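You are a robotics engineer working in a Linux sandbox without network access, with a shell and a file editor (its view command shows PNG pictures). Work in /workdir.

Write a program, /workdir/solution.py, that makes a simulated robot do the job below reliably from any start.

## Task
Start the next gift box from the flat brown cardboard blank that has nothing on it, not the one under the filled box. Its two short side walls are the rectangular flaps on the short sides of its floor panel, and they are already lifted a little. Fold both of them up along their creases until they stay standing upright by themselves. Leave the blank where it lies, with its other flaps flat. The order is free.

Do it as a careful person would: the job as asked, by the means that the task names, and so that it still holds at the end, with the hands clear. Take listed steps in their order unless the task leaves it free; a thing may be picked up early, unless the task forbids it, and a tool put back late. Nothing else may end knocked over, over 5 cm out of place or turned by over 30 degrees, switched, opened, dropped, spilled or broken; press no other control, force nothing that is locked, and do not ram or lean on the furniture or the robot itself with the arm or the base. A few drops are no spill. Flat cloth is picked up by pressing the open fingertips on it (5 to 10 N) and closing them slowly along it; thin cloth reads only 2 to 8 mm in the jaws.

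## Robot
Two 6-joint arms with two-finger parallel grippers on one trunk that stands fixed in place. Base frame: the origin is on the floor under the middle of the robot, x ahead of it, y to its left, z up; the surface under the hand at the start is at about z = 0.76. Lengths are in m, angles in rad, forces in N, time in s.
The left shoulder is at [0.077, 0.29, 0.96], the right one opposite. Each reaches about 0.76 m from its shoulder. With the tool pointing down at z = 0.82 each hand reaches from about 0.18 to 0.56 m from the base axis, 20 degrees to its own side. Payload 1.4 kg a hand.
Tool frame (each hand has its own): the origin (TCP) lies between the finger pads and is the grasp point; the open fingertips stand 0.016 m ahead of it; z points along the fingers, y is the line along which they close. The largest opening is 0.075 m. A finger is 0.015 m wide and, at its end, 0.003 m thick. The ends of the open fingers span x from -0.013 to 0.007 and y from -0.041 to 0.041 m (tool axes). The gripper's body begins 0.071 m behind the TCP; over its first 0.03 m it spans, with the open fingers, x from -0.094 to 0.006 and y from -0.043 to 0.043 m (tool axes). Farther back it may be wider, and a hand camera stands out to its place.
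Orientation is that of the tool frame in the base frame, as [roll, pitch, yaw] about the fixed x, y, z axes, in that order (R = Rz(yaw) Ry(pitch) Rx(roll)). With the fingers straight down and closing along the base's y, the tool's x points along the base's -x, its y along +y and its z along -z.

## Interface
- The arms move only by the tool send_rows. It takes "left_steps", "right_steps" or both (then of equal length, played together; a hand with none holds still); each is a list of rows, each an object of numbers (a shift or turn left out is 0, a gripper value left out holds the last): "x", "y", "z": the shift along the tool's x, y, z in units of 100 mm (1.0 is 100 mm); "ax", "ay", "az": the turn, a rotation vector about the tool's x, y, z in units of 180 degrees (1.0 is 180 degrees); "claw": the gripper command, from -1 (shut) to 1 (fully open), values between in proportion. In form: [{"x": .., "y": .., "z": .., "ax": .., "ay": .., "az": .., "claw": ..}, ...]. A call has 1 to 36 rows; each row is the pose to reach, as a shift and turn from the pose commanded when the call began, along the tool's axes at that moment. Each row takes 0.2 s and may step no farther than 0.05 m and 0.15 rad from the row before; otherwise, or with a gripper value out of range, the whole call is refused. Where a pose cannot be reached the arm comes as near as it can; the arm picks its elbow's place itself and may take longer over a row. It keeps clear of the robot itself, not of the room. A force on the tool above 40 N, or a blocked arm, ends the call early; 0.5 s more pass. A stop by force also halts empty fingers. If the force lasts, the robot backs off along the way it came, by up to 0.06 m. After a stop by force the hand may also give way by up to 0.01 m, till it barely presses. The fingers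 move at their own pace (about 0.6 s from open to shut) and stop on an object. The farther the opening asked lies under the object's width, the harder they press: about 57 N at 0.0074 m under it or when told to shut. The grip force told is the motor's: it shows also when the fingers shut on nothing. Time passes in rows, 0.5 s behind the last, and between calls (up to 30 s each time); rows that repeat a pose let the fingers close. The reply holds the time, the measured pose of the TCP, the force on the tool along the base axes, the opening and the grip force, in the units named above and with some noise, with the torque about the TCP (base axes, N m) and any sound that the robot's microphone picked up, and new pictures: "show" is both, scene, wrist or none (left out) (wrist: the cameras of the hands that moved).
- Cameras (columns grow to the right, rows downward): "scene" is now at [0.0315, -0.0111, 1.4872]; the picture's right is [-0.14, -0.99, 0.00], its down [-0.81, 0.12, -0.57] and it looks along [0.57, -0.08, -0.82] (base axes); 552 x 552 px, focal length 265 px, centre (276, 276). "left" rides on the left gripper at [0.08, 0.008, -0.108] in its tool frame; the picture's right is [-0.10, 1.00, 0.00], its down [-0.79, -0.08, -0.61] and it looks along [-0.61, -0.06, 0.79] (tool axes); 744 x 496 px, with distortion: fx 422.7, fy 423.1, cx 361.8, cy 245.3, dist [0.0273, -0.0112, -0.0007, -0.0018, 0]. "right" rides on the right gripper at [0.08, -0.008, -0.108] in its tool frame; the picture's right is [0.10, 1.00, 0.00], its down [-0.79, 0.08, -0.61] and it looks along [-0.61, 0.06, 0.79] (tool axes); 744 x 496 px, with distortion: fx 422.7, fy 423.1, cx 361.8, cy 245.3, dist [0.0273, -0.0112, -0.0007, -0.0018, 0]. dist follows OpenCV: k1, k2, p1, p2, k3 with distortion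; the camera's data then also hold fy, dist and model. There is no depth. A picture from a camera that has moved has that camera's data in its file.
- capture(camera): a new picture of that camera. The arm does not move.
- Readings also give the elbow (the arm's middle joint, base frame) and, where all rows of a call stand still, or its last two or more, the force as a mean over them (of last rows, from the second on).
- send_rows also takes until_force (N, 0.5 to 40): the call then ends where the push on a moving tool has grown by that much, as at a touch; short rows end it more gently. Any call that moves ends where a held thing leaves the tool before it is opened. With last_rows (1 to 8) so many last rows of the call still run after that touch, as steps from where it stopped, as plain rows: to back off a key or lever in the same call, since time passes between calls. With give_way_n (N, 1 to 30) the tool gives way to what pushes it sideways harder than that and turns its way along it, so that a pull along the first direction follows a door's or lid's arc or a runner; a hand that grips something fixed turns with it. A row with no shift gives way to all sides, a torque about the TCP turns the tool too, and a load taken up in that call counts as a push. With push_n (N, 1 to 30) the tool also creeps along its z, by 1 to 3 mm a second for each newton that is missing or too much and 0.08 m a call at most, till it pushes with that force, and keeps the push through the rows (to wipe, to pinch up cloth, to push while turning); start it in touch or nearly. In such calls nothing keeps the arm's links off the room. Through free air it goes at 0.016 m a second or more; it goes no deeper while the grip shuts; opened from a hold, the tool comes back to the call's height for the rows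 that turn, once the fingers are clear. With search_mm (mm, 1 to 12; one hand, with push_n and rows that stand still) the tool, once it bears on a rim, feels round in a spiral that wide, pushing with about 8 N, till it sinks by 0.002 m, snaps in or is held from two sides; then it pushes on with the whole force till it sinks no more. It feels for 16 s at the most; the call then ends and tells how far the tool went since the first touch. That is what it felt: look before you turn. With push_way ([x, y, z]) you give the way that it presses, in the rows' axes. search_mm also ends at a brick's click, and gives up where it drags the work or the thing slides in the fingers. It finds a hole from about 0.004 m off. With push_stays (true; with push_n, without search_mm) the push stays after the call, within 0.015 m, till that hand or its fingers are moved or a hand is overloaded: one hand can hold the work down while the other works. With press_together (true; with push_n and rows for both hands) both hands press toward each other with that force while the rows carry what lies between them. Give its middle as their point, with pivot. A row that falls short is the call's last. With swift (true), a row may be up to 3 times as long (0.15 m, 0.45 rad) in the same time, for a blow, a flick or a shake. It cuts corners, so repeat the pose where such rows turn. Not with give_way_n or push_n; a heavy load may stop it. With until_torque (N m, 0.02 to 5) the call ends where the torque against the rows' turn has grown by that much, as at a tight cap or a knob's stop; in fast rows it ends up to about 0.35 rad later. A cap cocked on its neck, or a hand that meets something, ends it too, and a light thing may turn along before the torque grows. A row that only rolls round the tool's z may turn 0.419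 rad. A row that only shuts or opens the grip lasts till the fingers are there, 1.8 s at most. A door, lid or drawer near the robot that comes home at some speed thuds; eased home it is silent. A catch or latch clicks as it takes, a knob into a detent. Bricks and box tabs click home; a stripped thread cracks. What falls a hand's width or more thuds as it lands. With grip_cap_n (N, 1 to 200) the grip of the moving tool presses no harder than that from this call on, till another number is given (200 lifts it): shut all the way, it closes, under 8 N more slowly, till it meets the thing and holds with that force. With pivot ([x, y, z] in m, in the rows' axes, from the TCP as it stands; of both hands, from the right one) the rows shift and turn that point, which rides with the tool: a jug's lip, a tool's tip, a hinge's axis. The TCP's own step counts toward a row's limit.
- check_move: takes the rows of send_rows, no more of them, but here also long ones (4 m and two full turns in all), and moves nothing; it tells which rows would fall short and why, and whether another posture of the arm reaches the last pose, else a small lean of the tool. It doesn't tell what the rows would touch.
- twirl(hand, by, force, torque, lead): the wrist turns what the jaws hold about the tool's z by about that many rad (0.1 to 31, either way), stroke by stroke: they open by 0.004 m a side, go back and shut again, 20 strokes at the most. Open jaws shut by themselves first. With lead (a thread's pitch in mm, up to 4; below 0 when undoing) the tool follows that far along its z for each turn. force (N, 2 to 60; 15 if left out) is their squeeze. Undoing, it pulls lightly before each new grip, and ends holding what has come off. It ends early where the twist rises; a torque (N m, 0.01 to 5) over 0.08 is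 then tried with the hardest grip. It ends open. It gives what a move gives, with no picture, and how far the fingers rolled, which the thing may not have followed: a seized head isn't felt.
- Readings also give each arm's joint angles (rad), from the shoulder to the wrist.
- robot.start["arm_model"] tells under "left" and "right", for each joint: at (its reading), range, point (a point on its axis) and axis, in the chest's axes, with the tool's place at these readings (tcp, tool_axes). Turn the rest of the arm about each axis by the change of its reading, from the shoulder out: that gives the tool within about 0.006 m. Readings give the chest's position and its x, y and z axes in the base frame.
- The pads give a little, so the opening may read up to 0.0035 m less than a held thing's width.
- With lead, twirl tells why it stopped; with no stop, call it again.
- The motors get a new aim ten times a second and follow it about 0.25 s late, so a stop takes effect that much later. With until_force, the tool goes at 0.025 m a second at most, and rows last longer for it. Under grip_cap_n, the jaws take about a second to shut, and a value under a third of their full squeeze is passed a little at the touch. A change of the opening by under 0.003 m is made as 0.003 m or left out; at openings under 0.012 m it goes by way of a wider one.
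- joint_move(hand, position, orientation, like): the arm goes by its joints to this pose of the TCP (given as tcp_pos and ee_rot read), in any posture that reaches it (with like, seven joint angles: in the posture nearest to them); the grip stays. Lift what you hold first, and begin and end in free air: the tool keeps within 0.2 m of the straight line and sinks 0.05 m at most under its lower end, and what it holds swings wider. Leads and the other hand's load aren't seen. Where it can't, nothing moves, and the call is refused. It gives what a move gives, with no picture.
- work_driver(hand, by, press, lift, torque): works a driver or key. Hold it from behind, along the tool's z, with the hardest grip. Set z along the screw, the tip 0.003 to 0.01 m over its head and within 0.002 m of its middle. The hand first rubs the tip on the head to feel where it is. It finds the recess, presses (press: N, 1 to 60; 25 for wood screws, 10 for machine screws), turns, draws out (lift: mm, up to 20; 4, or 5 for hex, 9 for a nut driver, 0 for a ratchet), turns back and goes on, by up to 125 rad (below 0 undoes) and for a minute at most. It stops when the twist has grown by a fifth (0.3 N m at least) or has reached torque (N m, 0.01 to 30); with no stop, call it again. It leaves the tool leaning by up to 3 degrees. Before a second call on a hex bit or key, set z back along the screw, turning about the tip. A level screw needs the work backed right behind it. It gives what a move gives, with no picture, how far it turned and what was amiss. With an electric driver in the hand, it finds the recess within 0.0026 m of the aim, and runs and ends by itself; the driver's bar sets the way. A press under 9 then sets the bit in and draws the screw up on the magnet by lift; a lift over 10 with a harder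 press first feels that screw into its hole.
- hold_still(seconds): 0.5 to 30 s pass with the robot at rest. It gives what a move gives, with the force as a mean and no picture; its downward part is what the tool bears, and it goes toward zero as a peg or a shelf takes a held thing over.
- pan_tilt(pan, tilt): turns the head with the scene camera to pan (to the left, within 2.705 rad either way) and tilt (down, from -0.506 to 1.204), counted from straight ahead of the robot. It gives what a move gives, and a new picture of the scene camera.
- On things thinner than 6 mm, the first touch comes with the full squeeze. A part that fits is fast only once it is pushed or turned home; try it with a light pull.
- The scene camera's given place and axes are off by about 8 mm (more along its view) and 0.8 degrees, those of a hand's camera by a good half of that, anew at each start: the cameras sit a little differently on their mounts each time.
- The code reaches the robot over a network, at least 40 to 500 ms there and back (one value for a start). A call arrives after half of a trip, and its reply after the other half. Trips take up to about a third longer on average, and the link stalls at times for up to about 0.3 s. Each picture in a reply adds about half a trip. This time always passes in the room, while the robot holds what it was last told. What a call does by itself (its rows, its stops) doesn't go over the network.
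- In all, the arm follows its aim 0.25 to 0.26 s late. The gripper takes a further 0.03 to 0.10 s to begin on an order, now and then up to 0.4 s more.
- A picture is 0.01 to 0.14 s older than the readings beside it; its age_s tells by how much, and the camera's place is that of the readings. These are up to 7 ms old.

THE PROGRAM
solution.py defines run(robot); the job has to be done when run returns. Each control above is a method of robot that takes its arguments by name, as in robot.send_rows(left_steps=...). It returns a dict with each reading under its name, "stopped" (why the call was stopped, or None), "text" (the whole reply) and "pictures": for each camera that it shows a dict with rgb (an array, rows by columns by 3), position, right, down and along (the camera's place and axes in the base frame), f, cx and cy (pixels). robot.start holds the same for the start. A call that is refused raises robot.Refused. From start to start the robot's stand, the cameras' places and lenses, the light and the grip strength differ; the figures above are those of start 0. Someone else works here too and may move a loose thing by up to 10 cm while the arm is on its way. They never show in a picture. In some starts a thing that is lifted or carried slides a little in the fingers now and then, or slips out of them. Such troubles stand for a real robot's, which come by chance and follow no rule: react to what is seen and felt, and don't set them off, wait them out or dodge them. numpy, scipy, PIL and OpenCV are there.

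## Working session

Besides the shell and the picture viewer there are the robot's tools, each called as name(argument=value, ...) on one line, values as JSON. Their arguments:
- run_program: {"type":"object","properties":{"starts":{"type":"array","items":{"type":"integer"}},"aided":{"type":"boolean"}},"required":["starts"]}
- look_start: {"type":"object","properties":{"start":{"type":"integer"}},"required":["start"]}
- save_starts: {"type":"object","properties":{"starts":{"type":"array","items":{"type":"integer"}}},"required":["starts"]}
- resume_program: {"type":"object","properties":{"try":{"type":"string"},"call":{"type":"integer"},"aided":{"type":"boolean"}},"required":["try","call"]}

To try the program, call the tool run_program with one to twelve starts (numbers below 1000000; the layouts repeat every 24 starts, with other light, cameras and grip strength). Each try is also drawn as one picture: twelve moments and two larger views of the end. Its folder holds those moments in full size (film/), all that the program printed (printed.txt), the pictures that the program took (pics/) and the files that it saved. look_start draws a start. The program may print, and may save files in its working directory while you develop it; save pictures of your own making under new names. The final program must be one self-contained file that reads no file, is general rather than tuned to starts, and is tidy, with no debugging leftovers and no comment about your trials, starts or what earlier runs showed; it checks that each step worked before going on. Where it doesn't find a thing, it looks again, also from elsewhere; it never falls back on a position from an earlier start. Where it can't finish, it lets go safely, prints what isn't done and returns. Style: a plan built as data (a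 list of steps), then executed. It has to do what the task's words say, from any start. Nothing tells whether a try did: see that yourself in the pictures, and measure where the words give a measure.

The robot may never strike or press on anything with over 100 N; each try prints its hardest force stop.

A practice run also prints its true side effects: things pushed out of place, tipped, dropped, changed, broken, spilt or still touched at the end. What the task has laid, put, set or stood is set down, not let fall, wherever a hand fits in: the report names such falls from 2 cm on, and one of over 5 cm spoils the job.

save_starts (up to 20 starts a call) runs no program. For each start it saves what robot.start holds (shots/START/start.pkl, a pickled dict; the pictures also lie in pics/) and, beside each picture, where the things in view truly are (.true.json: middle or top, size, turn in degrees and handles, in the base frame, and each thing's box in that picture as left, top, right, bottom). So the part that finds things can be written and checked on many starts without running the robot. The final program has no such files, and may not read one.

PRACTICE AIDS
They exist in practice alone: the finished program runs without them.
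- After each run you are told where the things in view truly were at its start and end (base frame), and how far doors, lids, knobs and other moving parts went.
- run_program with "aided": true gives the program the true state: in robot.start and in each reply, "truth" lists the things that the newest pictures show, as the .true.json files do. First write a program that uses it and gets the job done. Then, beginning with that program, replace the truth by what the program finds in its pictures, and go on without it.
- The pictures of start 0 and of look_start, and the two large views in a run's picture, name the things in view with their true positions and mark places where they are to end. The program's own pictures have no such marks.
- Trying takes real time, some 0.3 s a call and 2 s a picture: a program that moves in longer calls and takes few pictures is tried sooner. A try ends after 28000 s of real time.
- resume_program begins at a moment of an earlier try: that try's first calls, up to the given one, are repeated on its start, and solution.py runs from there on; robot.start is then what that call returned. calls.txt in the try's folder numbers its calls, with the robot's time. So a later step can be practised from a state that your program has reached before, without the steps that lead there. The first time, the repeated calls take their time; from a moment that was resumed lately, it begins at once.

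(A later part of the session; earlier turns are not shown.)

```bash
cd /workdir; cat > dev/tr.py <<'E'
import json,glob,numpy as np,pickle
for i in range(24):
    th={}
    for c in ['scene','left','right']:
        for t in json.load(open(f'shots/{i}/pics/000_{c}.true.json'))['things']: th[t['name']]=t
    s=pickle.load(open(f'shots/{i}/start.pkl','rb'))
    b=th.get('flat box blank')
    if b is None: print(i,list(th)); continue
    print(i,b['centre'],b['size'],b['yaw'],[ (th[k]['now']) for k in ['lower blank left wall','lower blank right wall'] if k in th], s['left_tcp_pos'],s['right_tcp_pos'],s['head pan, tilt'],s['pictures']['scene']['f'],s['pictures']['scene']['position'])
E
python3 dev/tr.py; cat shots/3/pics/000_scene.true.json; cat shots/0/pics/000_right.true.json | head -c 300
```

```text
0 [0.502, -0.021, 0.761] [0.178, 0.137, 0.001] -45.0 [30.0, 30.0] [0.3037, 0.1404, 0.9728] [0.3056, -0.1354, 1.0119] [-0.143, 0.958] 265.3 [ 0.0315 -0.0111  1.4872]
1 [0.431, 0.05, 0.761] [0.178, 0.137, 0.001] -45.0 [30.0, 30.0] [0.3455, 0.1928, 0.9587] [0.3278, -0.072, 0.9451] [0.044, 1.065] 257.6 [0.0245 0.003  1.4792]
2 [0.467, 0.014, 0.761] [0.178, 0.137, 0.001] -45.0 [30.0, 30.0] [0.3595, 0.1673, 0.9214] [0.2569, -0.0918, 1.0094] [0.065, 1.138] 278.5 [0.0187 0.0042 1.4743]
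3 ['lower blank left wall', 'lower blank right wall', 'gift with a red bow', 'piece of tape', 'maroon gift', 'gift with a pink bow', 'tape dispenser', 'tape roll', 'gift with a pink knot', 'upper blank right wall', 'stray paper strip', 'lower blank front wall', 'lower blank left front tab', 'upper blank right back tab', 'handful of shredded paper']
4 [0.431, 0.05, 0.761] [0.178, 0.137, 0.001] -45.0 [30.0, 30.0] [0.3372, 0.2042, 0.921] [0.2612, -0.0754, 0.9794] [0.07, 1.018] 278.1 [0.0296 0.0052 1.4798]
5 [0.467, 0.014, 0.761] [0.178, 0.137, 0.001] -45.0 [30.0, 30.0] [0.3883, 0.2219, 0.9214] [0.3545, -0.1716, 0.9207] [0.148, 0.993] 232.1 [0.0289 0.0112 1.4845]
6 [0.502, -0.021, 0.761] [0.178, 0.137, 0.001] -45.0 [30.0, 30.0] [0.3581, 0.1693, 0.9213] [0.3089, -0.1249, 0.9804] [0.257, 0.935] 228.6 [0.0311 0.0202 1.4889]
7 [0.431, 0.049, 0.761] [0.178, 0.137, 0.001] -45.0 [30.0, 30.0] [0.3015, 0.1428, 0.9699] [0.3241, -0.0757, 0.9575] [-0.033, 1.044] 213.1 [ 0.0261 -0.0024  1.4807]
8 [0.467, 0.014, 0.761] [0.178, 0.137, 0.001] -45.0 [30.0, 30.0] [0.3125, 0.1146, 0.9753] [0.3204, -0.0975, 0.9596] [-0.063, 1.058] 244.4 [ 0.025  -0.0045  1.4798]
9 [0.431, 0.05, 0.761] [0.178, 0.137, 0.001] -45.0 [30.0, 30.0] [0.3591, 0.1607, 0.9541] [0.2657, -0.0586, 0.9635] [-0.077, 1.161] 209.7 [ 0.0168 -0.0048  1.4728]
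10 [0.467, 0.014, 0.761] [0.178, 0.137, 0.001] -45.0 [30.0, 30.0] [0.3515, 0.1781, 0.921] [0.3048, -0.1328, 1.0067] [-0.183, 0.99] 235.0 [ 0.0289 -0.0139  1.4848]
11 [0.431, 0.049, 0.761] [0.178, 0.137, 0.001] -45.0 [30.0, 30.0] [0.3708, 0.2186, 0.9205] [0.3223, -0.0837, 0.9209] [0.304, 1.115] 227.8 [0.0176 0.0199 1.4757]
12 [0.467, 0.014, 0.761] [0.178, 0.137, 0.001] -45.0 [30.0, 30.0] [0.3058, 0.1344, 0.989] [0.3662, -0.1456, 0.941] [-0.012, 1.131] 274.2 [ 1.9300e-02 -8.0000e-04  1.4747e+00]
13 [0.431, 0.049, 0.761] [0.178, 0.137, 0.001] -45.0 [30.0, 30.0] [0.3453, 0.1891, 0.9431] [0.3115, -0.1188, 0.9714] [0.318, 1.07] 249.6 [0.0207 0.0219 1.4789]
14 [0.467, 0.014, 0.761] [0.178, 0.137, 0.001] -45.0 [30.0, 30.0] [0.3511, 0.1773, 0.9203] [0.3664, -0.1434, 0.9207] [0.061, 1.141] 209.6 [0.0184 0.004  1.474 ]
15 [0.467, 0.014, 0.761] [0.178, 0.137, 0.001] -45.0 [30.0, 30.0] [0.2965, 0.1519, 0.9892] [0.3144, -0.1127, 0.9808] [-0.112, 1.072] 246.0 [ 0.0237 -0.0078  1.4788]
16 [0.467, 0.014, 0.761] [0.178, 0.137, 0.001] -45.0 [30.0, 30.0] [0.3112, 0.1206, 0.96] [0.261, -0.0748, 0.9789] [0.145, 1.126] 213.5 [0.0191 0.0095 1.475 ]
17 [0.467, 0.014, 0.761] [0.178, 0.137, 0.001] -45.0 [30.0, 30.0] [0.2887, 0.1694, 1.0182] [0.3703, -0.1368, 0.9209] [0.225, 1.098] 253.9 [0.0204 0.0152 1.477 ]
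18 [0.467, 0.014, 0.761] [0.178, 0.137, 0.001] -45.0 [30.0, 30.0] [0.3007, 0.1437, 0.9708] [0.3205, -0.09, 0.9212] [-0.185, 0.977] 265.4 [ 0.0296 -0.0142  1.4857]
19 [0.467, 0.014, 0.761] [0.178, 0.137, 0.001] -45.0 [30.0, 30.0] [0.2952, 0.1577, 1.0171] [0.3564, -0.1697, 0.9212] [-0.215, 1.098] 223.9 [ 0.0204 -0.0145  1.4769]
20 [0.467, 0.014, 0.761] [0.178, 0.137, 0.001] -45.0 [30.0, 30.0] [0.3068, 0.1353, 0.9945] [0.3039, -0.1345, 0.9998] [-0.059, 1.148] 273.8 [ 0.0179 -0.0038  1.4736]
21 [0.467, 0.014, 0.761] [0.178, 0.137, 0.001] -45.0 [30.0, 30.0] [0.3429, 0.1985, 0.9748] [0.3039, -0.1356, 1.0133] [-0.182, 0.951] 268.3 [ 0.0314 -0.0143  1.4877]
22 [0.467, 0.014, 0.761] [0.178, 0.137, 0.001] -45.0 [30.0, 30.0] [0.3475, 0.1919, 0.9558] [0.3745, -0.1251, 0.9207] [-0.129, 0.984] 279.3 [ 0.0297 -0.0098  1.4851]
23 [0.467, 0.014, 0.761] [0.178, 0.137, 0.001] -45.0 [30.0, 30.0] [0.3086, 0.1294, 0.9811] [0.3041, -0.1333, 0.9905] [0.042, 1.031] 256.0 [0.0269 0.0031 1.4816]
{"time_s": 0.0, "things": [{"name": "lower blank left wall", "centre": [0.42, 0.061, 0.776], "moves": "turns", "axis": [0.71, 0.71, 0.0], "pivot": [0.439, 0.042, 0.761], "now": 30.0, "shut_open": [90.0, 0.0], "box": [261, 233, 292, 261]}, {"name": "lower blank right wall", "centre": [0.584, -0.103, 0.776], "moves": "turns", "axis": [-0.71, -0.71, 0.0], "pivot": [0.565, -0.084, 0.761], "now": 30.0, "shut_open": [90.0, 0.0], "box": [307, 201, 338, 234]}, {"name": "gift with a red bow", "centre": [0.391, 0.401, 0.859], "size": [0.14, 0.181, 0.071], "yaw": -44.0, "tilt": 0, "foot_top_z": [0.824, 0.895], "box": [146, 197, 212, 263]}, {"name": "piece of tape", "centre": [0.379, 0.623, 0.836], "size": [0.014, 0.05, 0.0], "yaw": -52.0, "tilt": 0, "foot_top_z": [0.836, 0.836]}, {"name": "maroon gift", "centre": [0.39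, 0.403, 0.792], "size": [0.14, 0.181, 0.064], "yaw": -45.0, "tilt": 0, "foot_top_z": [0.76, 0.824], "box": [173, 242, 216, 270]}, {"name": "gift with a pink bow", "centre": [0.529, 0.536, 0.859], "size": [0.14, 0.181, 0.071], "yaw": -46.0, "tilt": 0, "foot_top_z": [0.824, 0.895], "box": [124, 164, 182, 214]}, {"name": "tape dispenser", "centre": [0.423, 0.657, 0.805], "size": [0.066, 0.176, 0.09], "yaw": -52.0, "tilt": 0, "foot_top_z": [0.76, 0.85], "box": [112, 206, 143, 247]}, {"name": "tape roll", "centre": [0.453, 0.68, 0.838], "moves": "turns", "axis": [0.61, -0.79, 0.0], "pivot": [0.453, 0.68, 0.838], "now": -0.0, "shut_open": [0.0, 360.0], "box": [118, 212, 124, 220]}, {"name": "gift with a pink knot", "centre": [0.527, 0.537, 0.792], "size": [0.14, 0.181, 0.064], "yaw": -44.0, "tilt": 0, "foot_top_z": [0.76, 0.824]}, {"name": "upper blank right wall", "centre": [0.275, 0.715, 0.761], "moves": "turns", "axis": [-0.71, -0.71, 0.0], "pivot": [0.254, 0.736, 0.761], "now": 0.0, "shut_open": [90.0, 0.0]}, {"name": "stray paper strip", "centre": [0.418, 0.745, 0.76], "corners": [[0.438, 0.773, 0.76], [0.433, 0.775, 0.76], [0.399, 0.717, 0.76], [0.403, 0.715, 0.76]], "top_z": 0.76, "own_corners": [[0.433, 0.775, 0.76], [0.399, 0.717, 0.76], [0.403, 0.715, 0.76], [0.438, 0.773, 0.76]], "lies_open": 1.0}, {"name": "lower blank front wall", "centre": [0.432, -0.091, 0.761], "moves": "turns", "axis": [-0.71, 0.71, 0.0], "pivot": [0.454, -0.069, 0.761], "now": 0.0, "shut_open": [90.0, 0.0], "box": [294, 234, 339, 269]}, {"name": "lower blank left front tab", "centre": [0.347, -0.011, 0.761], "moves": "turns", "axis": [0.71, 0.71, 0.0], "pivot": [0.439, 0.042, 0.761], "now": 0.0, "shut_open": [90.0, 0.0], "box": [284, 258, 304, 278]}, {"name": "upper blank right back tab", "centre":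 [0.347, 0.784, 0.761], "moves": "turns", "axis": [-0.71, -0.71, 0.0], "pivot": [0.254, 0.736, 0.761], "now": 0.0, "shut_open": [90.0, 0.0]}, {"name": "handful of shredded paper", "centre": [0.254, 0.806, 0.8], "size": [0.071, 0.12, 0.026], "yaw": -45.0, "tilt": 0, "foot_top_z": [0.787, 0.813], "box": [47, 254, 68, 269]}, {"name": "handful of shredded paper", "centre": [0.536, 0.741, 0.78], "size": [0.106, 0.092, 0.04], "yaw": -47.0, "tilt": 0, "foot_top_z": [0.76, 0.8]}]}{"time_s": 0.0, "things": [{"name": "lower blank left wall", "centre": [0.42, 0.061, 0.776], "moves": "turns", "axis": [0.71, 0.71, 0.0], "pivot": [0.439, 0.042, 0.761], "now": 30.0, "shut_open": [90.0, 0.0], "box": [516, 133, 647, 243]}, {"name": "lower blank right wall", "centre": [0.584, -0.103, 
```

```bash
cd /workdir; cat > dev/kin.py <<'E'
import pickle,numpy as np
from scipy.spatial.transform import Rotation as Rot
from scipy.optimize import least_squares
class Kin:
    def __init__(s,st,side):
        m=st['arm_model'][side]
        s.at=np.array(m['at']); s.rng=np.array(m['range']); s.pt=np.array(m['point']); s.ax=np.array(m['axis'])
        s.tcp=np.array(m['tcp']); s.R=np.array(m['tool_axes']).T
        s.c=np.array(st['chest position']); s.C=np.array(st['chest axes']).T
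        s.idx=[0,1,3,4,5,6]
    def fk(s,q,links=False):
        R=np.eye(3); t=np.zeros(3); L=[]
        for i in s.idx:
            L.append(s.C@(R@s.pt[i]+t)+s.c)
            r=Rot.from_rotvec(s.ax[i]/np.linalg.norm(s.ax[i])*(q[i]-s.at[i])).as_matrix()
            t=t+R@(s.pt[i]-r@s.pt[i]); R=R@r
        p=s.C@(R@s.tcp+t)+s.c
        if links: return p,s.C@R@s.R,L
        return p,s.C@R@s.R
    def ik(s,p,R,q0=None):
        q=(s.at if q0 is None else np.array(q0)).copy()
        def f(x):
            q[s.idx]=x
            a,B=s.fk(q)
            return np.r_[a-p,0.2*Rot.from_matrix(B@R.T).as_rotvec()]
        lo,hi=s.rng[s.idx].T
        r=least_squares(f,np.clip(q[s.idx],lo+1e-3,hi-1e-3),bounds=(lo,hi))
        q[s.idx]=r.x
        return q,np.linalg.norm(r.fun)
def tool(z,xhint):
    z=np.array(z,float); z/=np.linalg.norm(z); x=np.array(xhint,float); x-=z*(x@z); x/=np.linalg.norm(x)
    return np.c_[x,np.cross(z,x),z]
if __name__=='__main__':
    st=pickle.load(open('shots/0/start.pkl','rb'))
    u=np.array([1,-1,0])/2**.5; v=np.array([1,1,0])/2**.5; Z=np.array([0,0,1.])
    np.set_printoptions(precision=2,suppress=True,linewidth=200)
    for c in [(0.502,-0.021),(0.431,0.05)]:
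      c=np.array([*c,0.761])
      for side,sg in [('left',-1),('right',1)]:
        k=Kin(st,side); out=sg*u
        print(c,side)
        for tilt in [0,15,30,45]:
          for yaw in range(-180,180,45):
            z=-Z*np.cos(np.radians(tilt))-out*np.sin(np.radians(tilt))
            R=tool(z,[-np.cos(np.radians(yaw)),-np.sin(np.radians(yaw)),0])
            res=[]
            for (d,h) in [(0.165,0.01),(0.05,0.04)]:
                tip=c+out*d+Z*h
                q,e=k.ik(tip-0.016*z,R); res.append((q,e))
            if max(r[1] for r in res)<0.01: print('  tilt',tilt,'yaw',yaw,[(r[0],round(r[1],3)) for r in res])
E
python3 dev/kin.py
```

```text
[ 0.5  -0.02  0.76] left
  tilt 0 yaw -135 [(array([ 0.68,  0.62,  0.  ,  1.82,  0.7 ,  1.57, -1.68]), np.float64(0.0)), (array([ 0.7 ,  1.01,  0.  ,  0.98,  1.16,  1.57, -1.66]), np.float64(0.0))]
  tilt 0 yaw -90 [(array([ 0.65,  0.72,  0.  ,  1.64,  0.78,  1.57, -0.92]), np.float64(0.0)), (array([ 0.68,  1.27,  0.  ,  0.46,  1.41,  1.57, -0.89]), np.float64(0.0))]
  tilt 0 yaw -45 [(array([ 0.58,  0.78,  0.  ,  1.53,  0.83,  1.57, -0.2 ]), np.float64(0.0)), (array([ 0.63,  1.38,  0.  ,  0.24,  1.49,  1.57, -0.16]), np.float64(0.009))]
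  tilt 0 yaw 0 [(array([0.51, 0.76, 0.  , 1.56, 0.82, 1.57, 0.51]), np.float64(0.0)), (array([0.57, 1.38, 0.  , 0.24, 1.5 , 1.57, 0.57]), np.float64(0.004))]
  tilt 0 yaw 45 [(array([0.45, 0.68, 0.  , 1.71, 0.75, 1.57, 1.24]), np.float64(0.0)), (array([0.53, 1.1 , 0.  , 0.8 , 1.24, 1.57, 1.31]), np.float64(0.0))]
  tilt 0 yaw 90 [(array([0.46, 0.57, 0.  , 1.89, 0.67, 1.57, 2.03]), np.float64(0.0)), (array([0.52, 0.92, 0.  , 1.14, 1.08, 1.56, 2.06]), np.float64(0.008))]
  tilt 15 yaw -135 [(array([ 0.66,  0.45,  0.  ,  2.16,  0.28,  1.54, -1.69]), np.float64(0.0)), (array([ 0.69,  0.74,  0.  ,  1.51,  0.63,  1.55, -1.66]), np.float64(0.0))]
  tilt 15 yaw -90 [(array([ 0.64,  0.51,  0.  ,  2.  ,  0.37,  1.53, -0.95]), np.float64(0.0)), (array([ 0.67,  0.84,  0.  ,  1.29,  0.75,  1.54, -0.91]), np.float64(0.0))]
  tilt 15 yaw -45 [(array([ 0.56,  0.56,  0.  ,  1.9 ,  0.42,  1.51, -0.22]), np.float64(0.0)), (array([ 0.61,  0.91,  0.  ,  1.14,  0.83,  1.53, -0.17]), np.float64(0.0))]
  tilt 15 yaw 0 [(array([0.47, 0.56, 0.  , 1.92, 0.41, 1.49, 0.5 ]), np.float64(0.0)), (array([0.54, 0.89, 0.  , 1.2 , 0.8 , 1.51, 0.57]), np.float64(0.0))]
  tilt 15 yaw 45 [(array([0.41, 0.51, 0.  , 2.05, 0.34, 1.48, 1.21]), np.float64(0.0)), (array([0.5 , 0.8 , 0.  , 1.4 , 0.69, 1.5 , 1.3 ]), np.float64(0.0))]
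  tilt 15 yaw 90 [(array([0.41, 0.44, 0.  , 2.2 , 0.25, 1.48, 1.98]), np.float64(0.0)), (array([0.51, 0.7 , 0.  , 1.61, 0.58, 1.5 , 2.06]), np.float64(0.002))]
  tilt 30 yaw -135 [(array([ 0.64,  0.37,  0.  ,  2.45, -0.19,  1.5 , -1.7 ]), np.float64(0.0)), (array([ 0.68,  0.59,  0.  ,  1.89,  0.14,  1.52, -1.66]), np.float64(0.0))]
  tilt 30 yaw -90 [(array([ 0.62,  0.38,  0.  ,  2.32, -0.08,  1.49, -1.  ]), np.float64(0.0)), (array([ 0.66,  0.64,  0.  ,  1.74,  0.25,  1.51, -0.96]), np.float64(0.0))]
  tilt 30 yaw -45 [(array([ 0.53,  0.42,  0.  ,  2.23, -0.01,  1.44, -0.23]), np.float64(0.0)), (array([ 0.59,  0.68,  0.  ,  1.62,  0.32,  1.47, -0.17]), np.float64(0.0))]
  tilt 30 yaw 0 [(array([ 0.42,  0.43,  0.  ,  2.24, -0.02,  1.39,  0.54]), np.float64(0.0)), (array([0.51, 0.68, 0.  , 1.66, 0.3 , 1.44, 0.62]), np.float64(0.0))]
  tilt 30 yaw 45 [(array([ 0.36,  0.43,  0.  ,  2.33, -0.1 ,  1.36,  1.19]), np.float64(0.0)), (array([0.47, 0.64, 0.  , 1.79, 0.21, 1.42, 1.3 ]), np.float64(0.0))]
  tilt 30 yaw 90 [(array([ 0.36,  0.42,  0.  ,  2.45, -0.22,  1.36,  1.91]), np.float64(0.0)), (array([0.48, 0.6 , 0.  , 1.94, 0.1 , 1.42, 2.02]), np.float64(0.0))]
  tilt 45 yaw -135 [(array([ 0.62,  0.45,  0.  ,  2.68, -0.77,  1.45, -1.69]), np.float64(0.0)), (array([ 0.67,  0.56,  0.  ,  2.18, -0.38,  1.49, -1.65]), np.float64(0.0))]
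  tilt 45 yaw -90 [(array([ 0.6 ,  0.39,  0.  ,  2.6 , -0.63,  1.44, -1.09]), np.float64(0.0)), (array([ 0.66,  0.55,  0.  ,  2.08, -0.27,  1.48, -1.05]), np.float64(0.0))]
  tilt 45 yaw -45 [(array([ 0.49,  0.38,  0.  ,  2.5 , -0.5 ,  1.36, -0.22]), np.float64(0.0)), (array([ 0.57,  0.57,  0.  ,  1.98, -0.18,  1.42, -0.15]), np.float64(0.0))]
  tilt 45 yaw 0 [(array([ 0.35,  0.43,  0.  ,  2.5 , -0.53,  1.27,  0.64]), np.float64(0.0)), (array([ 0.48,  0.59,  0.  ,  2.  , -0.21,  1.35,  0.73]), np.float64(0.0))]
  tilt 45 yaw 45 [(array([ 0.3 ,  0.49,  0.  ,  2.55, -0.62,  1.23,  1.21]), np.float64(0.0)), (array([ 0.44,  0.61,  0.  ,  2.08, -0.3 ,  1.33,  1.32]), np.float64(0.0))]
  tilt 45 yaw 90 [(array([ 0.3 ,  0.55,  0.  ,  2.63, -0.76,  1.23,  1.83]), np.float64(0.0)), (array([ 0.45,  0.62,  0.  ,  2.17, -0.41,  1.33,  1.94]), np.float64(0.0))]
[ 0.5  -0.02  0.76] right
[0.43 0.05 0.76] left
  tilt 0 yaw -135 [(array([ 0.63,  0.32,  0.  ,  2.3 ,  0.52,  1.57, -1.72]), np.float64(0.0)), (array([ 0.68,  0.6 ,  0.  ,  1.7 ,  0.83,  1.57, -1.68]), np.float64(0.0))]
  tilt 0 yaw -90 [(array([ 0.61,  0.42,  0.  ,  2.15,  0.57,  1.57, -0.96]), np.float64(0.0)), (array([ 0.66,  0.72,  0.  ,  1.51,  0.92,  1.57, -0.91]), np.float64(0.0))]
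  tilt 0 yaw -45 [(array([ 0.52,  0.48,  0.  ,  2.06,  0.61,  1.57, -0.26]), np.float64(0.0)), (array([ 0.59,  0.78,  0.  ,  1.39,  0.97,  1.57, -0.19]), np.float64(0.0))]
  tilt 0 yaw 0 [(array([0.42, 0.47, 0.  , 2.07, 0.6 , 1.57, 0.42]), np.float64(0.0)), (array([0.52, 0.76, 0.  , 1.43, 0.95, 1.57, 0.51]), np.float64(0.0))]
  tilt 0 yaw 45 [(array([0.34, 0.4 , 0.  , 2.18, 0.56, 1.57, 1.13]), np.float64(0.0)), (array([0.46, 0.67, 0.  , 1.59, 0.88, 1.57, 1.25]), np.float64(0.0))]
  tilt 0 yaw 90 [(array([0.34, 0.3 , 0.  , 2.33, 0.51, 1.57, 1.91]), np.float64(0.0)), (array([0.47, 0.55, 0.  , 1.78, 0.8 , 1.57, 2.04]), np.float64(0.0))]
  tilt 15 yaw -135 [(array([ 0.6 ,  0.16,  0.  ,  2.58,  0.14,  1.52, -1.75]), np.float64(0.0)), (array([ 0.66,  0.41,  0.  ,  2.05,  0.42,  1.54, -1.69]), np.float64(0.0))]
  tilt 15 yaw -90 [(array([ 0.58,  0.22,  0.  ,  2.45,  0.22,  1.52, -1.  ]), np.float64(0.0)), (array([ 0.64,  0.49,  0.  ,  1.89,  0.5 ,  1.53, -0.94]), np.float64(0.0))]
  tilt 15 yaw -45 [(array([ 0.48,  0.28,  0.  ,  2.35,  0.26,  1.49, -0.3 ]), np.float64(0.0)), (array([ 0.57,  0.54,  0.  ,  1.79,  0.55,  1.51, -0.21]), np.float64(0.0))]
  tilt 15 yaw 0 [(array([0.36, 0.29, 0.  , 2.36, 0.26, 1.46, 0.39]), np.float64(0.0)), (array([0.48, 0.54, 0.  , 1.81, 0.54, 1.49, 0.51]), np.float64(0.0))]
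  tilt 15 yaw 45 [(array([0.27, 0.25, 0.  , 2.45, 0.21, 1.44, 1.07]), np.float64(0.0)), (array([0.42, 0.48, 0.  , 1.95, 0.47, 1.48, 1.22]), np.float64(0.0))]
  tilt 15 yaw 90 [(array([0.25, 0.19, 0.  , 2.59, 0.14, 1.44, 1.82]), np.float64(0.0)), (array([0.43, 0.4 , 0.  , 2.11, 0.39, 1.48, 1.99]), np.float64(0.0))]
  tilt 30 yaw -135 [(array([ 0.56,  0.1 ,  0.  ,  2.85, -0.32,  1.46, -1.77]), np.float64(0.0)), (array([ 0.65,  0.3 ,  0.  ,  2.36, -0.04,  1.5 , -1.69]), np.float64(0.0))]
  tilt 30 yaw -90 [(array([ 0.54,  0.1 ,  0.  ,  2.73, -0.2 ,  1.45, -1.07]), np.float64(0.0)), (array([ 0.63,  0.33,  0.  ,  2.23,  0.06,  1.49, -1.  ]), np.float64(0.0))]
  tilt 30 yaw -45 [(array([ 0.42,  0.14,  0.  ,  2.63, -0.12,  1.39, -0.32]), np.float64(0.0)), (array([ 0.54,  0.37,  0.  ,  2.13,  0.13,  1.45, -0.22]), np.float64(0.0))]
  tilt 30 yaw 0 [(array([ 0.27,  0.18,  0.  ,  2.62, -0.12,  1.32,  0.4 ]), np.float64(0.0)), (array([0.43, 0.39, 0.  , 2.14, 0.11, 1.4 , 0.55]), np.float64(0.0))]
  tilt 30 yaw 45 [(array([ 0.17,  0.21,  0.  ,  2.69, -0.19,  1.28,  1.02]), np.float64(0.0)), (array([0.38, 0.37, 0.  , 2.24, 0.04, 1.37, 1.21]), np.float64(0.0))]
  tilt 30 yaw 90 [(array([ 0.14,  0.22,  0.  ,  2.8 , -0.31,  1.27,  1.71]), np.float64(0.0)), (array([ 0.38,  0.34,  0.  ,  2.38, -0.06,  1.37,  1.92]), np.float64(0.0))]
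  tilt 45 yaw -135 [(array([ 0.51,  0.36,  0.  ,  3.05, -1.02,  1.37, -1.77]), np.float64(0.004)), (array([ 0.63,  0.32,  0.  ,  2.62, -0.58,  1.46, -1.68]), np.float64(0.0))]
  tilt 45 yaw -90 [(array([ 0.49,  0.2 ,  0.  ,  2.99, -0.81,  1.36, -1.17]), np.float64(0.0)), (array([ 0.61,  0.29,  0.  ,  2.52, -0.45,  1.45, -1.08]), np.float64(0.0))]
  tilt 45 yaw -45 [(array([ 0.33,  0.14,  0.  ,  2.88, -0.61,  1.26, -0.33]), np.float64(0.0)), (array([ 0.5 ,  0.29,  0.  ,  2.42, -0.34,  1.37, -0.2 ]), np.float64(0.0))]
  tilt 45 yaw 0 [(array([ 0.15,  0.24,  0.  ,  2.84, -0.61,  1.14,  0.47]), np.float64(0.0)), (array([ 0.37,  0.34,  0.  ,  2.43, -0.37,  1.28,  0.66]), np.float64(0.0))]
  tilt 45 yaw 45 [(array([ 0.06,  0.35,  0.  ,  2.87, -0.72,  1.08,  1.01]), np.float64(0.0)), (array([ 0.32,  0.38,  0.  ,  2.49, -0.46,  1.25,  1.23]), np.float64(0.0))]
  tilt 45 yaw 90 [(array([ 0.02,  0.48,  0.  ,  2.94, -0.9 ,  1.06,  1.59]), np.float64(0.0)), (array([ 0.32,  0.42,  0.  ,  2.58, -0.59,  1.25,  1.85]), np.float64(0.0))]
[0.43 0.05 0.76] right
  tilt 0 yaw 135 [(array([ 0.52,  1.31,  0.  ,  0.5 ,  1.33,  1.57, -1.83]), np.float64(0.0)), (array([ 0.74,  1.13,  0.  ,  0.75,  1.27,  1.57, -1.61]), np.float64(0.0))]
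```

View /workdir/shots/0/pics/000_right.png

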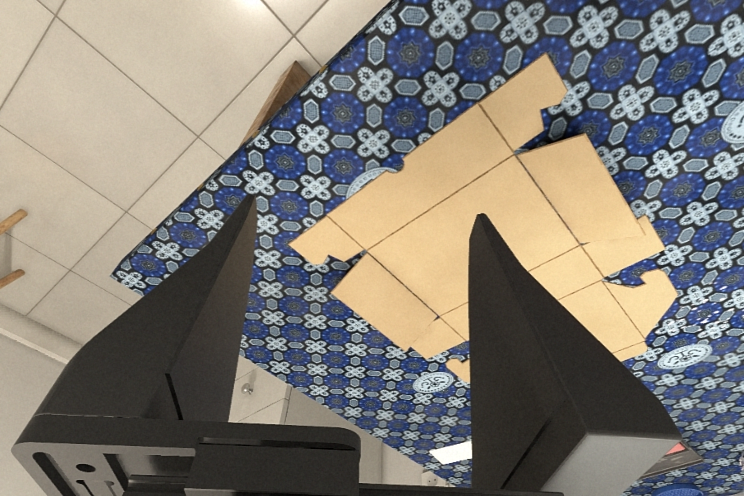

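```bash
cd /workdir; cat > dev/lib0.py <<'E'
import numpy as np, pickle, cv2
from scipy.spatial.transform import Rotation as Rot
np.set_printoptions(precision=4,suppress=True,linewidth=200)
Z=np.array([0,0,1.])
def tool(z,xhint):
    z=np.array(z,float); z/=np.linalg.norm(z); x=np.array(xhint,float); x-=z*(x@z); x/=np.linalg.norm(x)
    return np.c_[x,np.cross(z,x),z]
def rd(r,side):
    return np.array(r[side+'_tcp_pos']),Rot.from_euler('xyz',r[side+'_ee_rot']).as_matrix()
class Rig:
    def __init__(s,robot):
        s.robot=robot; s.last=robot.start; s.cmd={k:rd(robot.start,k) for k in ('left','right')}; s.log=[]
    def note(s,tag,r):
        s.last=r; s.log.append((tag,dict(s.cmd),r))
        out=f"[{tag}] t={r['time']:.1f} stop={r['stopped']}"
        for k in ('left','right'):
            p,R=rd(r,k)
            out+=f"\n    {k[0]} p={p} dp(mm)={np.round((p-s.cmd[k][0])*1e3,1)} dR={np.round(np.degrees(Rot.from_matrix(R@s.cmd[k][1].T).as_rotvec()),1)} F={r[k+'_force']} q={r[k+'_joint angles']}"
        print(out)
        if 'truth' in r and r['truth']: s.tr(r)
    def tr(s,r):
        t=r['truth']
        if isinstance(t,dict): t=t.get('things',t)
        try: print('    truth',[(a['name'].replace('lower blank ',''),a.get('now',(a['centre'],a.get('yaw'),a.get('tilt')))) for a in t if 'blank' in a['name'] and (a.get('now',1)!=0)])
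        except Exception as e: print('truth?',str(t)[:300])
    def rows(s,side,poses,claw):
        p0,R0=s.cmd[side]; out=[]
        for p,R in poses:
            d=R0.T@(p-p0)*10; a=Rot.from_matrix(R0.T@R).as_rotvec()/np.pi
            row=dict(x=d[0],y=d[1],z=d[2],ax=a[0],ay=a[1],az=a[2])
            if claw is not None: row['claw']=claw
            out.append({k:float(v) for k,v in row.items()})
        return out
    def line(s,a,b,n):
        rv=Rot.from_matrix(a[1].T@b[1]).as_rotvec()
        return [(a[0]+(b[0]-a[0])*t,a[1]@Rot.from_rotvec(rv*t).as_matrix()) for t in np.arange(1,n+1)/n]
    def go(s,tag,step=0.03,claw={},hold=1,kw={},**goal):
        n=1
        for k,(p,R) in goal.items():
            n=max(n,int(np.ceil(np.linalg.norm(p-s.cmd[k][0])/step)),int(np.ceil(np.linalg.norm(Rot.from_matrix(s.cmd[k][1].T@R).as_rotvec())/0.12)))
        return s.path(tag,{k:s.line(s.cmd[k],g,n)+[g]*hold for k,g in goal.items()},claw,kw)
    def path(s,tag,P,claw={},kw={}):
        n=len(next(iter(P.values())))
        for i in range(0,n,36):
            args={k+'_steps':s.rows(k,v[i:i+36],claw.get(k)) for k,v in P.items()}
            k2=dict(kw)
            if i+36<n: k2.pop('show',None)
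            r=s.robot.send_rows(**args,**k2)
            for k,v in P.items(): s.cmd[k]=v[i:i+36][-1]
            if r['stopped']: break
        s.note(tag,r)
        return r
    def cap(s,c):
        r=s.robot.capture(camera=c); s.log.append(('cap '+c,dict(s.cmd),r))
        if r.get('truth'): s.tr(r)
        return r
    def save(s):
        pickle.dump(s.log,open('log.pkl','wb'))
E
cat > dev/e1.py <<'E'
def run(robot):
    g=Rig(robot)
    print(str(robot.start.get('truth'))[:300])
    D=tool([0,0,-1],[-1,0,0])
    r=g.go('park',left=(np.array([0.28,0.36,1.05]),D),right=(np.array([0.28,-0.36,1.05]),D))
    print(r['text'])
    r=robot.pan_tilt(pan=0.0,tilt=1.0); g.note('pan',r); print(r['text'])
    # left hand looks at right hand
    RL=tool([0.0,-0.5,-0.866],[0,1,0])
    g.go('look',left=(np.array([0.35,0.10,0.95]),RL),right=(np.array([0.35,-0.12,0.98]),D),kw=dict(show='both'))
    g.go('shut',right=(np.array([0.35,-0.12,0.98]),D),claw=dict(right=-1),hold=4); g.cap('left'); g.cap('right')
    R2=tool([0,0,-1],[0,-1,0])
    g.go('turn',right=(np.array([0.35,-0.12,0.98]),R2)); g.cap('left')
    R2=tool([0,0,-1],[-0.7,0.7,0])
    g.go('turn',right=(np.array([0.35,-0.12,0.98]),R2)); g.cap('left')
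    g.go('park',left=(np.array([0.28,0.36,1.05]),D),right=(np.array([0.28,-0.36,1.05]),D),claw=dict(right=1))
    # top views of the blank
    R3=tool([0,0,-1],[-0.707,-0.707,0])
    for p in ([0.42,-0.10,1.05],[0.46,-0.06,0.95],[0.48,-0.10,0.88]):
        g.go('view',right=(np.array(p),R3),kw=dict(show='wrist'))
    print(robot.check_move(right_steps=[dict(x=-2.0)])['text'])
    g.go('park',right=(np.array([0.28,-0.36,1.05]),D))
    R4=tool([0,0,-1],[-0.707,0.707,0])
    for p in ([0.40,0.12,1.05],[0.46,0.08,0.95],[0.44,0.04,0.88]):
        g.go('view',left=(np.array(p),R4),kw=dict(show='wrist'))
    g.save()
E
cat dev/lib0.py dev/e1.py > solution.py
```

```text
(no output)
```

run_program(starts=[0], aided=true)

```text
start 0: the program ran to its end; ended at 32 s after 19 calls; force stops 0; side effects: none; picture: runs/003_start0/film.png
truly, at the start (base frame, m): lower blank left wall middle [0.42, 0.061, 0.776], turned to 30.0 degrees (shut 90.0, open 0.0); lower blank right wall middle [0.584, -0.103, 0.776], turned to 30.0 degrees (shut 90.0, open 0.0); lower blank left front tab middle [0.347, -0.011, 0.761], turned to 0.0 degrees (shut 90.0, open 0.0); lower blank left back tab middle [0.487, 0.135, 0.761], turned to 0.0 degrees (shut 90.0, open 0.0); lower blank front wall middle [0.432, -0.091, 0.761], turned to 0.0 degrees (shut 90.0, open 0.0); gift with a red bow middle [0.391, 0.401, 0.859], turned -44.0 degrees; lower blank right front tab middle [0.513, -0.176, 0.761], turned to -0.0 degrees (shut 90.0, open 0.0); maroon gift middle [0.39, 0.403, 0.792], turned -45.0 degrees; flat box blank middle [0.502, -0.021, 0.761], turned -45.0 degrees; lower blank left lid wing middle [0.559, 0.191, 0.761], turned to 0.0 degrees (shut 90.0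, open 0.0); lower blank back wall middle [0.572, 0.049, 0.761], turned to 0.0 degrees (shut 90.0, open 0.0); lower blank lid middle [0.642, 0.119, 0.761], turned to -0.0 degrees (shut 90.0, open 0.0); lower blank right back tab middle [0.658, -0.036, 0.761], turned to 0.0 degrees (shut 90.0, open 0.0); lower blank tuck flap middle [0.698, 0.176, 0.761], turned to -0.0 degrees (shut 90.0, open 0.0)
truly, at the end (base frame, m): lower blank left wall middle [0.42, 0.061, 0.776], turned to 30.0 degrees (shut 90.0, open 0.0); lower blank right wall middle [0.584, -0.103, 0.776], turned to 30.0 degrees (shut 90.0, open 0.0); lower blank left back tab middle [0.487, 0.135, 0.761], turned to 0.0 degrees (shut 90.0, open 0.0); lower blank left front tab middle [0.347, -0.011, 0.761], turned to 0.0 degrees (shut 90.0, open 0.0); flat box blank middle [0.502, -0.021, 0.761], turned -45.0 degrees; lower blank back wall middle [0.572, 0.049, 0.761], turned to 0.0 degrees (shut 90.0, open 0.0); lower blank front wall middle [0.432, -0.091, 0.761], turned to 0.0 degrees (shut 90.0, open 0.0); lower blank left lid wing middle [0.559, 0.191, 0.761], turned to 0.0 degrees (shut 90.0, open 0.0); lower blank lid middle [0.642, 0.119, 0.761], turned to -0.0 degrees (shut 90.0, open 0.0); lower blank right front tab middle [0.513, -0.176, 0.761], turned to -0.0 degrees (shut 90.0, open 0.0); lower blank right back tab middle [0.658, -0.036, 0.761], turned to 0.0 degrees (shut 90.0, open 0.0); gift with a red bow middle [0.391, 0.401, 0.859], turned -44.0 degrees; lower blank tuck flap middle [0.698, 0.176, 0.761], turned to -0.0 degrees (shut 90.0, open 0.0); lower blank right lid wing middle [0.714, 0.036, 0.761], turned to 0.0 degrees (shut 90.0, open 0.0); maroon gift middle [0.39,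 0.403, 0.792], turned -45.0 degrees
truly, parts that move: lower blank left wall turns from 90 (shut) to 0 (open) degrees: 30 at the start, 30 to 30 on the way, 30 at the end; lower blank right wall turns from 90 (shut) to 0 (open) degrees: 30 at the start, 30 to 30 on the way, 30 at the end; lower blank left front tab turns from 90 (shut) to 0 (open) degrees: 0 at the start, 0 to 0 on the way, 0 at the end; lower blank left back tab turns from 90 (shut) to 0 (open) degrees: 0 at the start, 0 to 0 on the way, 0 at the end; lower blank front wall turns from 90 (shut) to 0 (open) degrees: 0 at the start, 0 to 0 on the way, 0 at the end; lower blank right front tab turns from 90 (shut) to 0 (open) degrees: -0 at the start, -0 to -0 on the way, -0 at the end; lower blank left lid wing turns from 90 (shut) to 0 (open) degrees: 0 at the start, 0 to 0 on the way, 0 at the end; lower blank back wall turns from 90 (shut) to 0 (open) degrees: 0 at the start, 0 to 0 on the way, 0 at the end
4, 1.576, 0.66]
    truth [('left wall', 30.0), ('right wall', 30.0), ('flat box blank', ([0.502, -0.021, 0.761], -45.0, 0))]
[view] t=23.2 stop=None
    l p=[0.29   0.2858 1.0232] dp(mm)=[ 10.  -74.2 -26.8] dR=[-1.8 -1.7 -6.9] F=[-1.4, -0.6, -2.1] q=[0.051, -0.005, 0.0, 1.655, 1.464, 1.538, -0.07]
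    r p=[ 0.3648 -0.1798  0.8512] dp(mm)=[-115.2  -79.8  -28.8] dR=[  0.2  -0.6 -61.4] F=[3.6, 1.1, -0.7] q=[0.304, 0.442, 0.0, 1.806, 0.885, 1.576, 0.59]
    truth [('left wall', 30.0), ('right wall', 30.0), ('flat box blank', ([0.502, -0.021, 0.761], -45.0, 0))]
right hand would fall short: row 1 (row 1: joint 4 at its end (1 is at the shoulder); short by 0.02 m and 0.0 rad; no clear posture reaches the last pose from here; it does with the tool turned by [0.244, -0.07, 0.0] rad about the base axes)
[park] t=26.3 stop=None
    l p=[0.2901 0.2858 1.0232] dp(mm)=[ 10.1 -74.2 -26.8] dR=[-1.8 -1.7 -6.9] F=[-2.2, -0.3, -1.1] q=[0.051, -0.005, 0.0, 1.655, 1.464, 1.538, -0.07]
    r p=[ 0.0947 -0.14    0.9865] dp(mm)=[-185.3  220.   -63.5] dR=[  0.   -0.2 -53.2] F=[1.8, -1.7, -2.4] q=[1.121, -0.518, 0.0, 2.18, 1.48, 1.574, 2.049]
    truth [('left wall', 30.0), ('right wall', 30.0)]
[view] t=28.1 stop=None
    l p=[0.3405 0.1473 1.0286] dp(mm)=[-59.5  27.3 -21.4] dR=[-2.6 -1.6 14. ] F=[-5.0, 1.8, -2.9] q=[0.494, 0.335, 0.0, 1.23, 1.527, 1.55, -0.047]
    r p=[ 0.0948 -0.14    0.9866] dp(mm)=[-185.2  220.   -63.4] dR=[  0.   -0.2 -53.2] F=[1.0, 0.0, -1.7] q=[1.121, -0.518, 0.0, 2.18, 1.48, 1.574, 2.049]
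    truth [('left wall', 30.0), ('right wall', 30.0), ('flat box blank', ([0.502, -0.021, 0.761], -45.0, 0))]
[view] t=30.0 stop=None
    l p=[0.4098 0.1172 0.933 ] dp(mm)=[-50.2  37.2 -17. ] dR=[-2.4 -1.4 13.8] F=[-5.1, 1.4, -1.7] q=[0.48, 0.63, 0.0, 1.176, 1.292, 1.552, -0.065]
    r p=[ 0.0948 -0.1399  0.9867] dp(mm)=[-185.2  220.1  -63.3] dR=[  0.1  -0.3 -53.2] F=[0.5, -0.2, -2.6] q=[1.121, -0.518, 0.0, 2.18, 1.48, 1.574, 2.049]
    truth [('left wall', 30.0), ('right wall', 30.0), ('flat box blank', ([0.502, -0.021, 0.761], -45.0, 0))]
[view] t=31.5 stop=None
    l p=[0.4071 0.0719 0.8677] dp(mm)=[-32.9  31.9 -12.3] dR=[-3.  -2.  13.4] F=[-3.6, 2.0, 1.1] q=[0.571, 0.735, 0.0, 1.258, 1.089, 1.553, 0.019]
    r p=[ 0.0948 -0.1399  0.9868] dp(mm)=[-185.2  220.1  -63.2] dR=[  0.1  -0.3 -53.2] F=[0.5, 0.4, -1.9] q=[1.121, -0.518, 0.0, 2.18, 1.48, 1.574, 2.049]
    truth [('left wall', 30.0), ('right wall', 30.0), ('flat box blank', ([0.502, -0.021, 0.761], -45.0, 0))]
```

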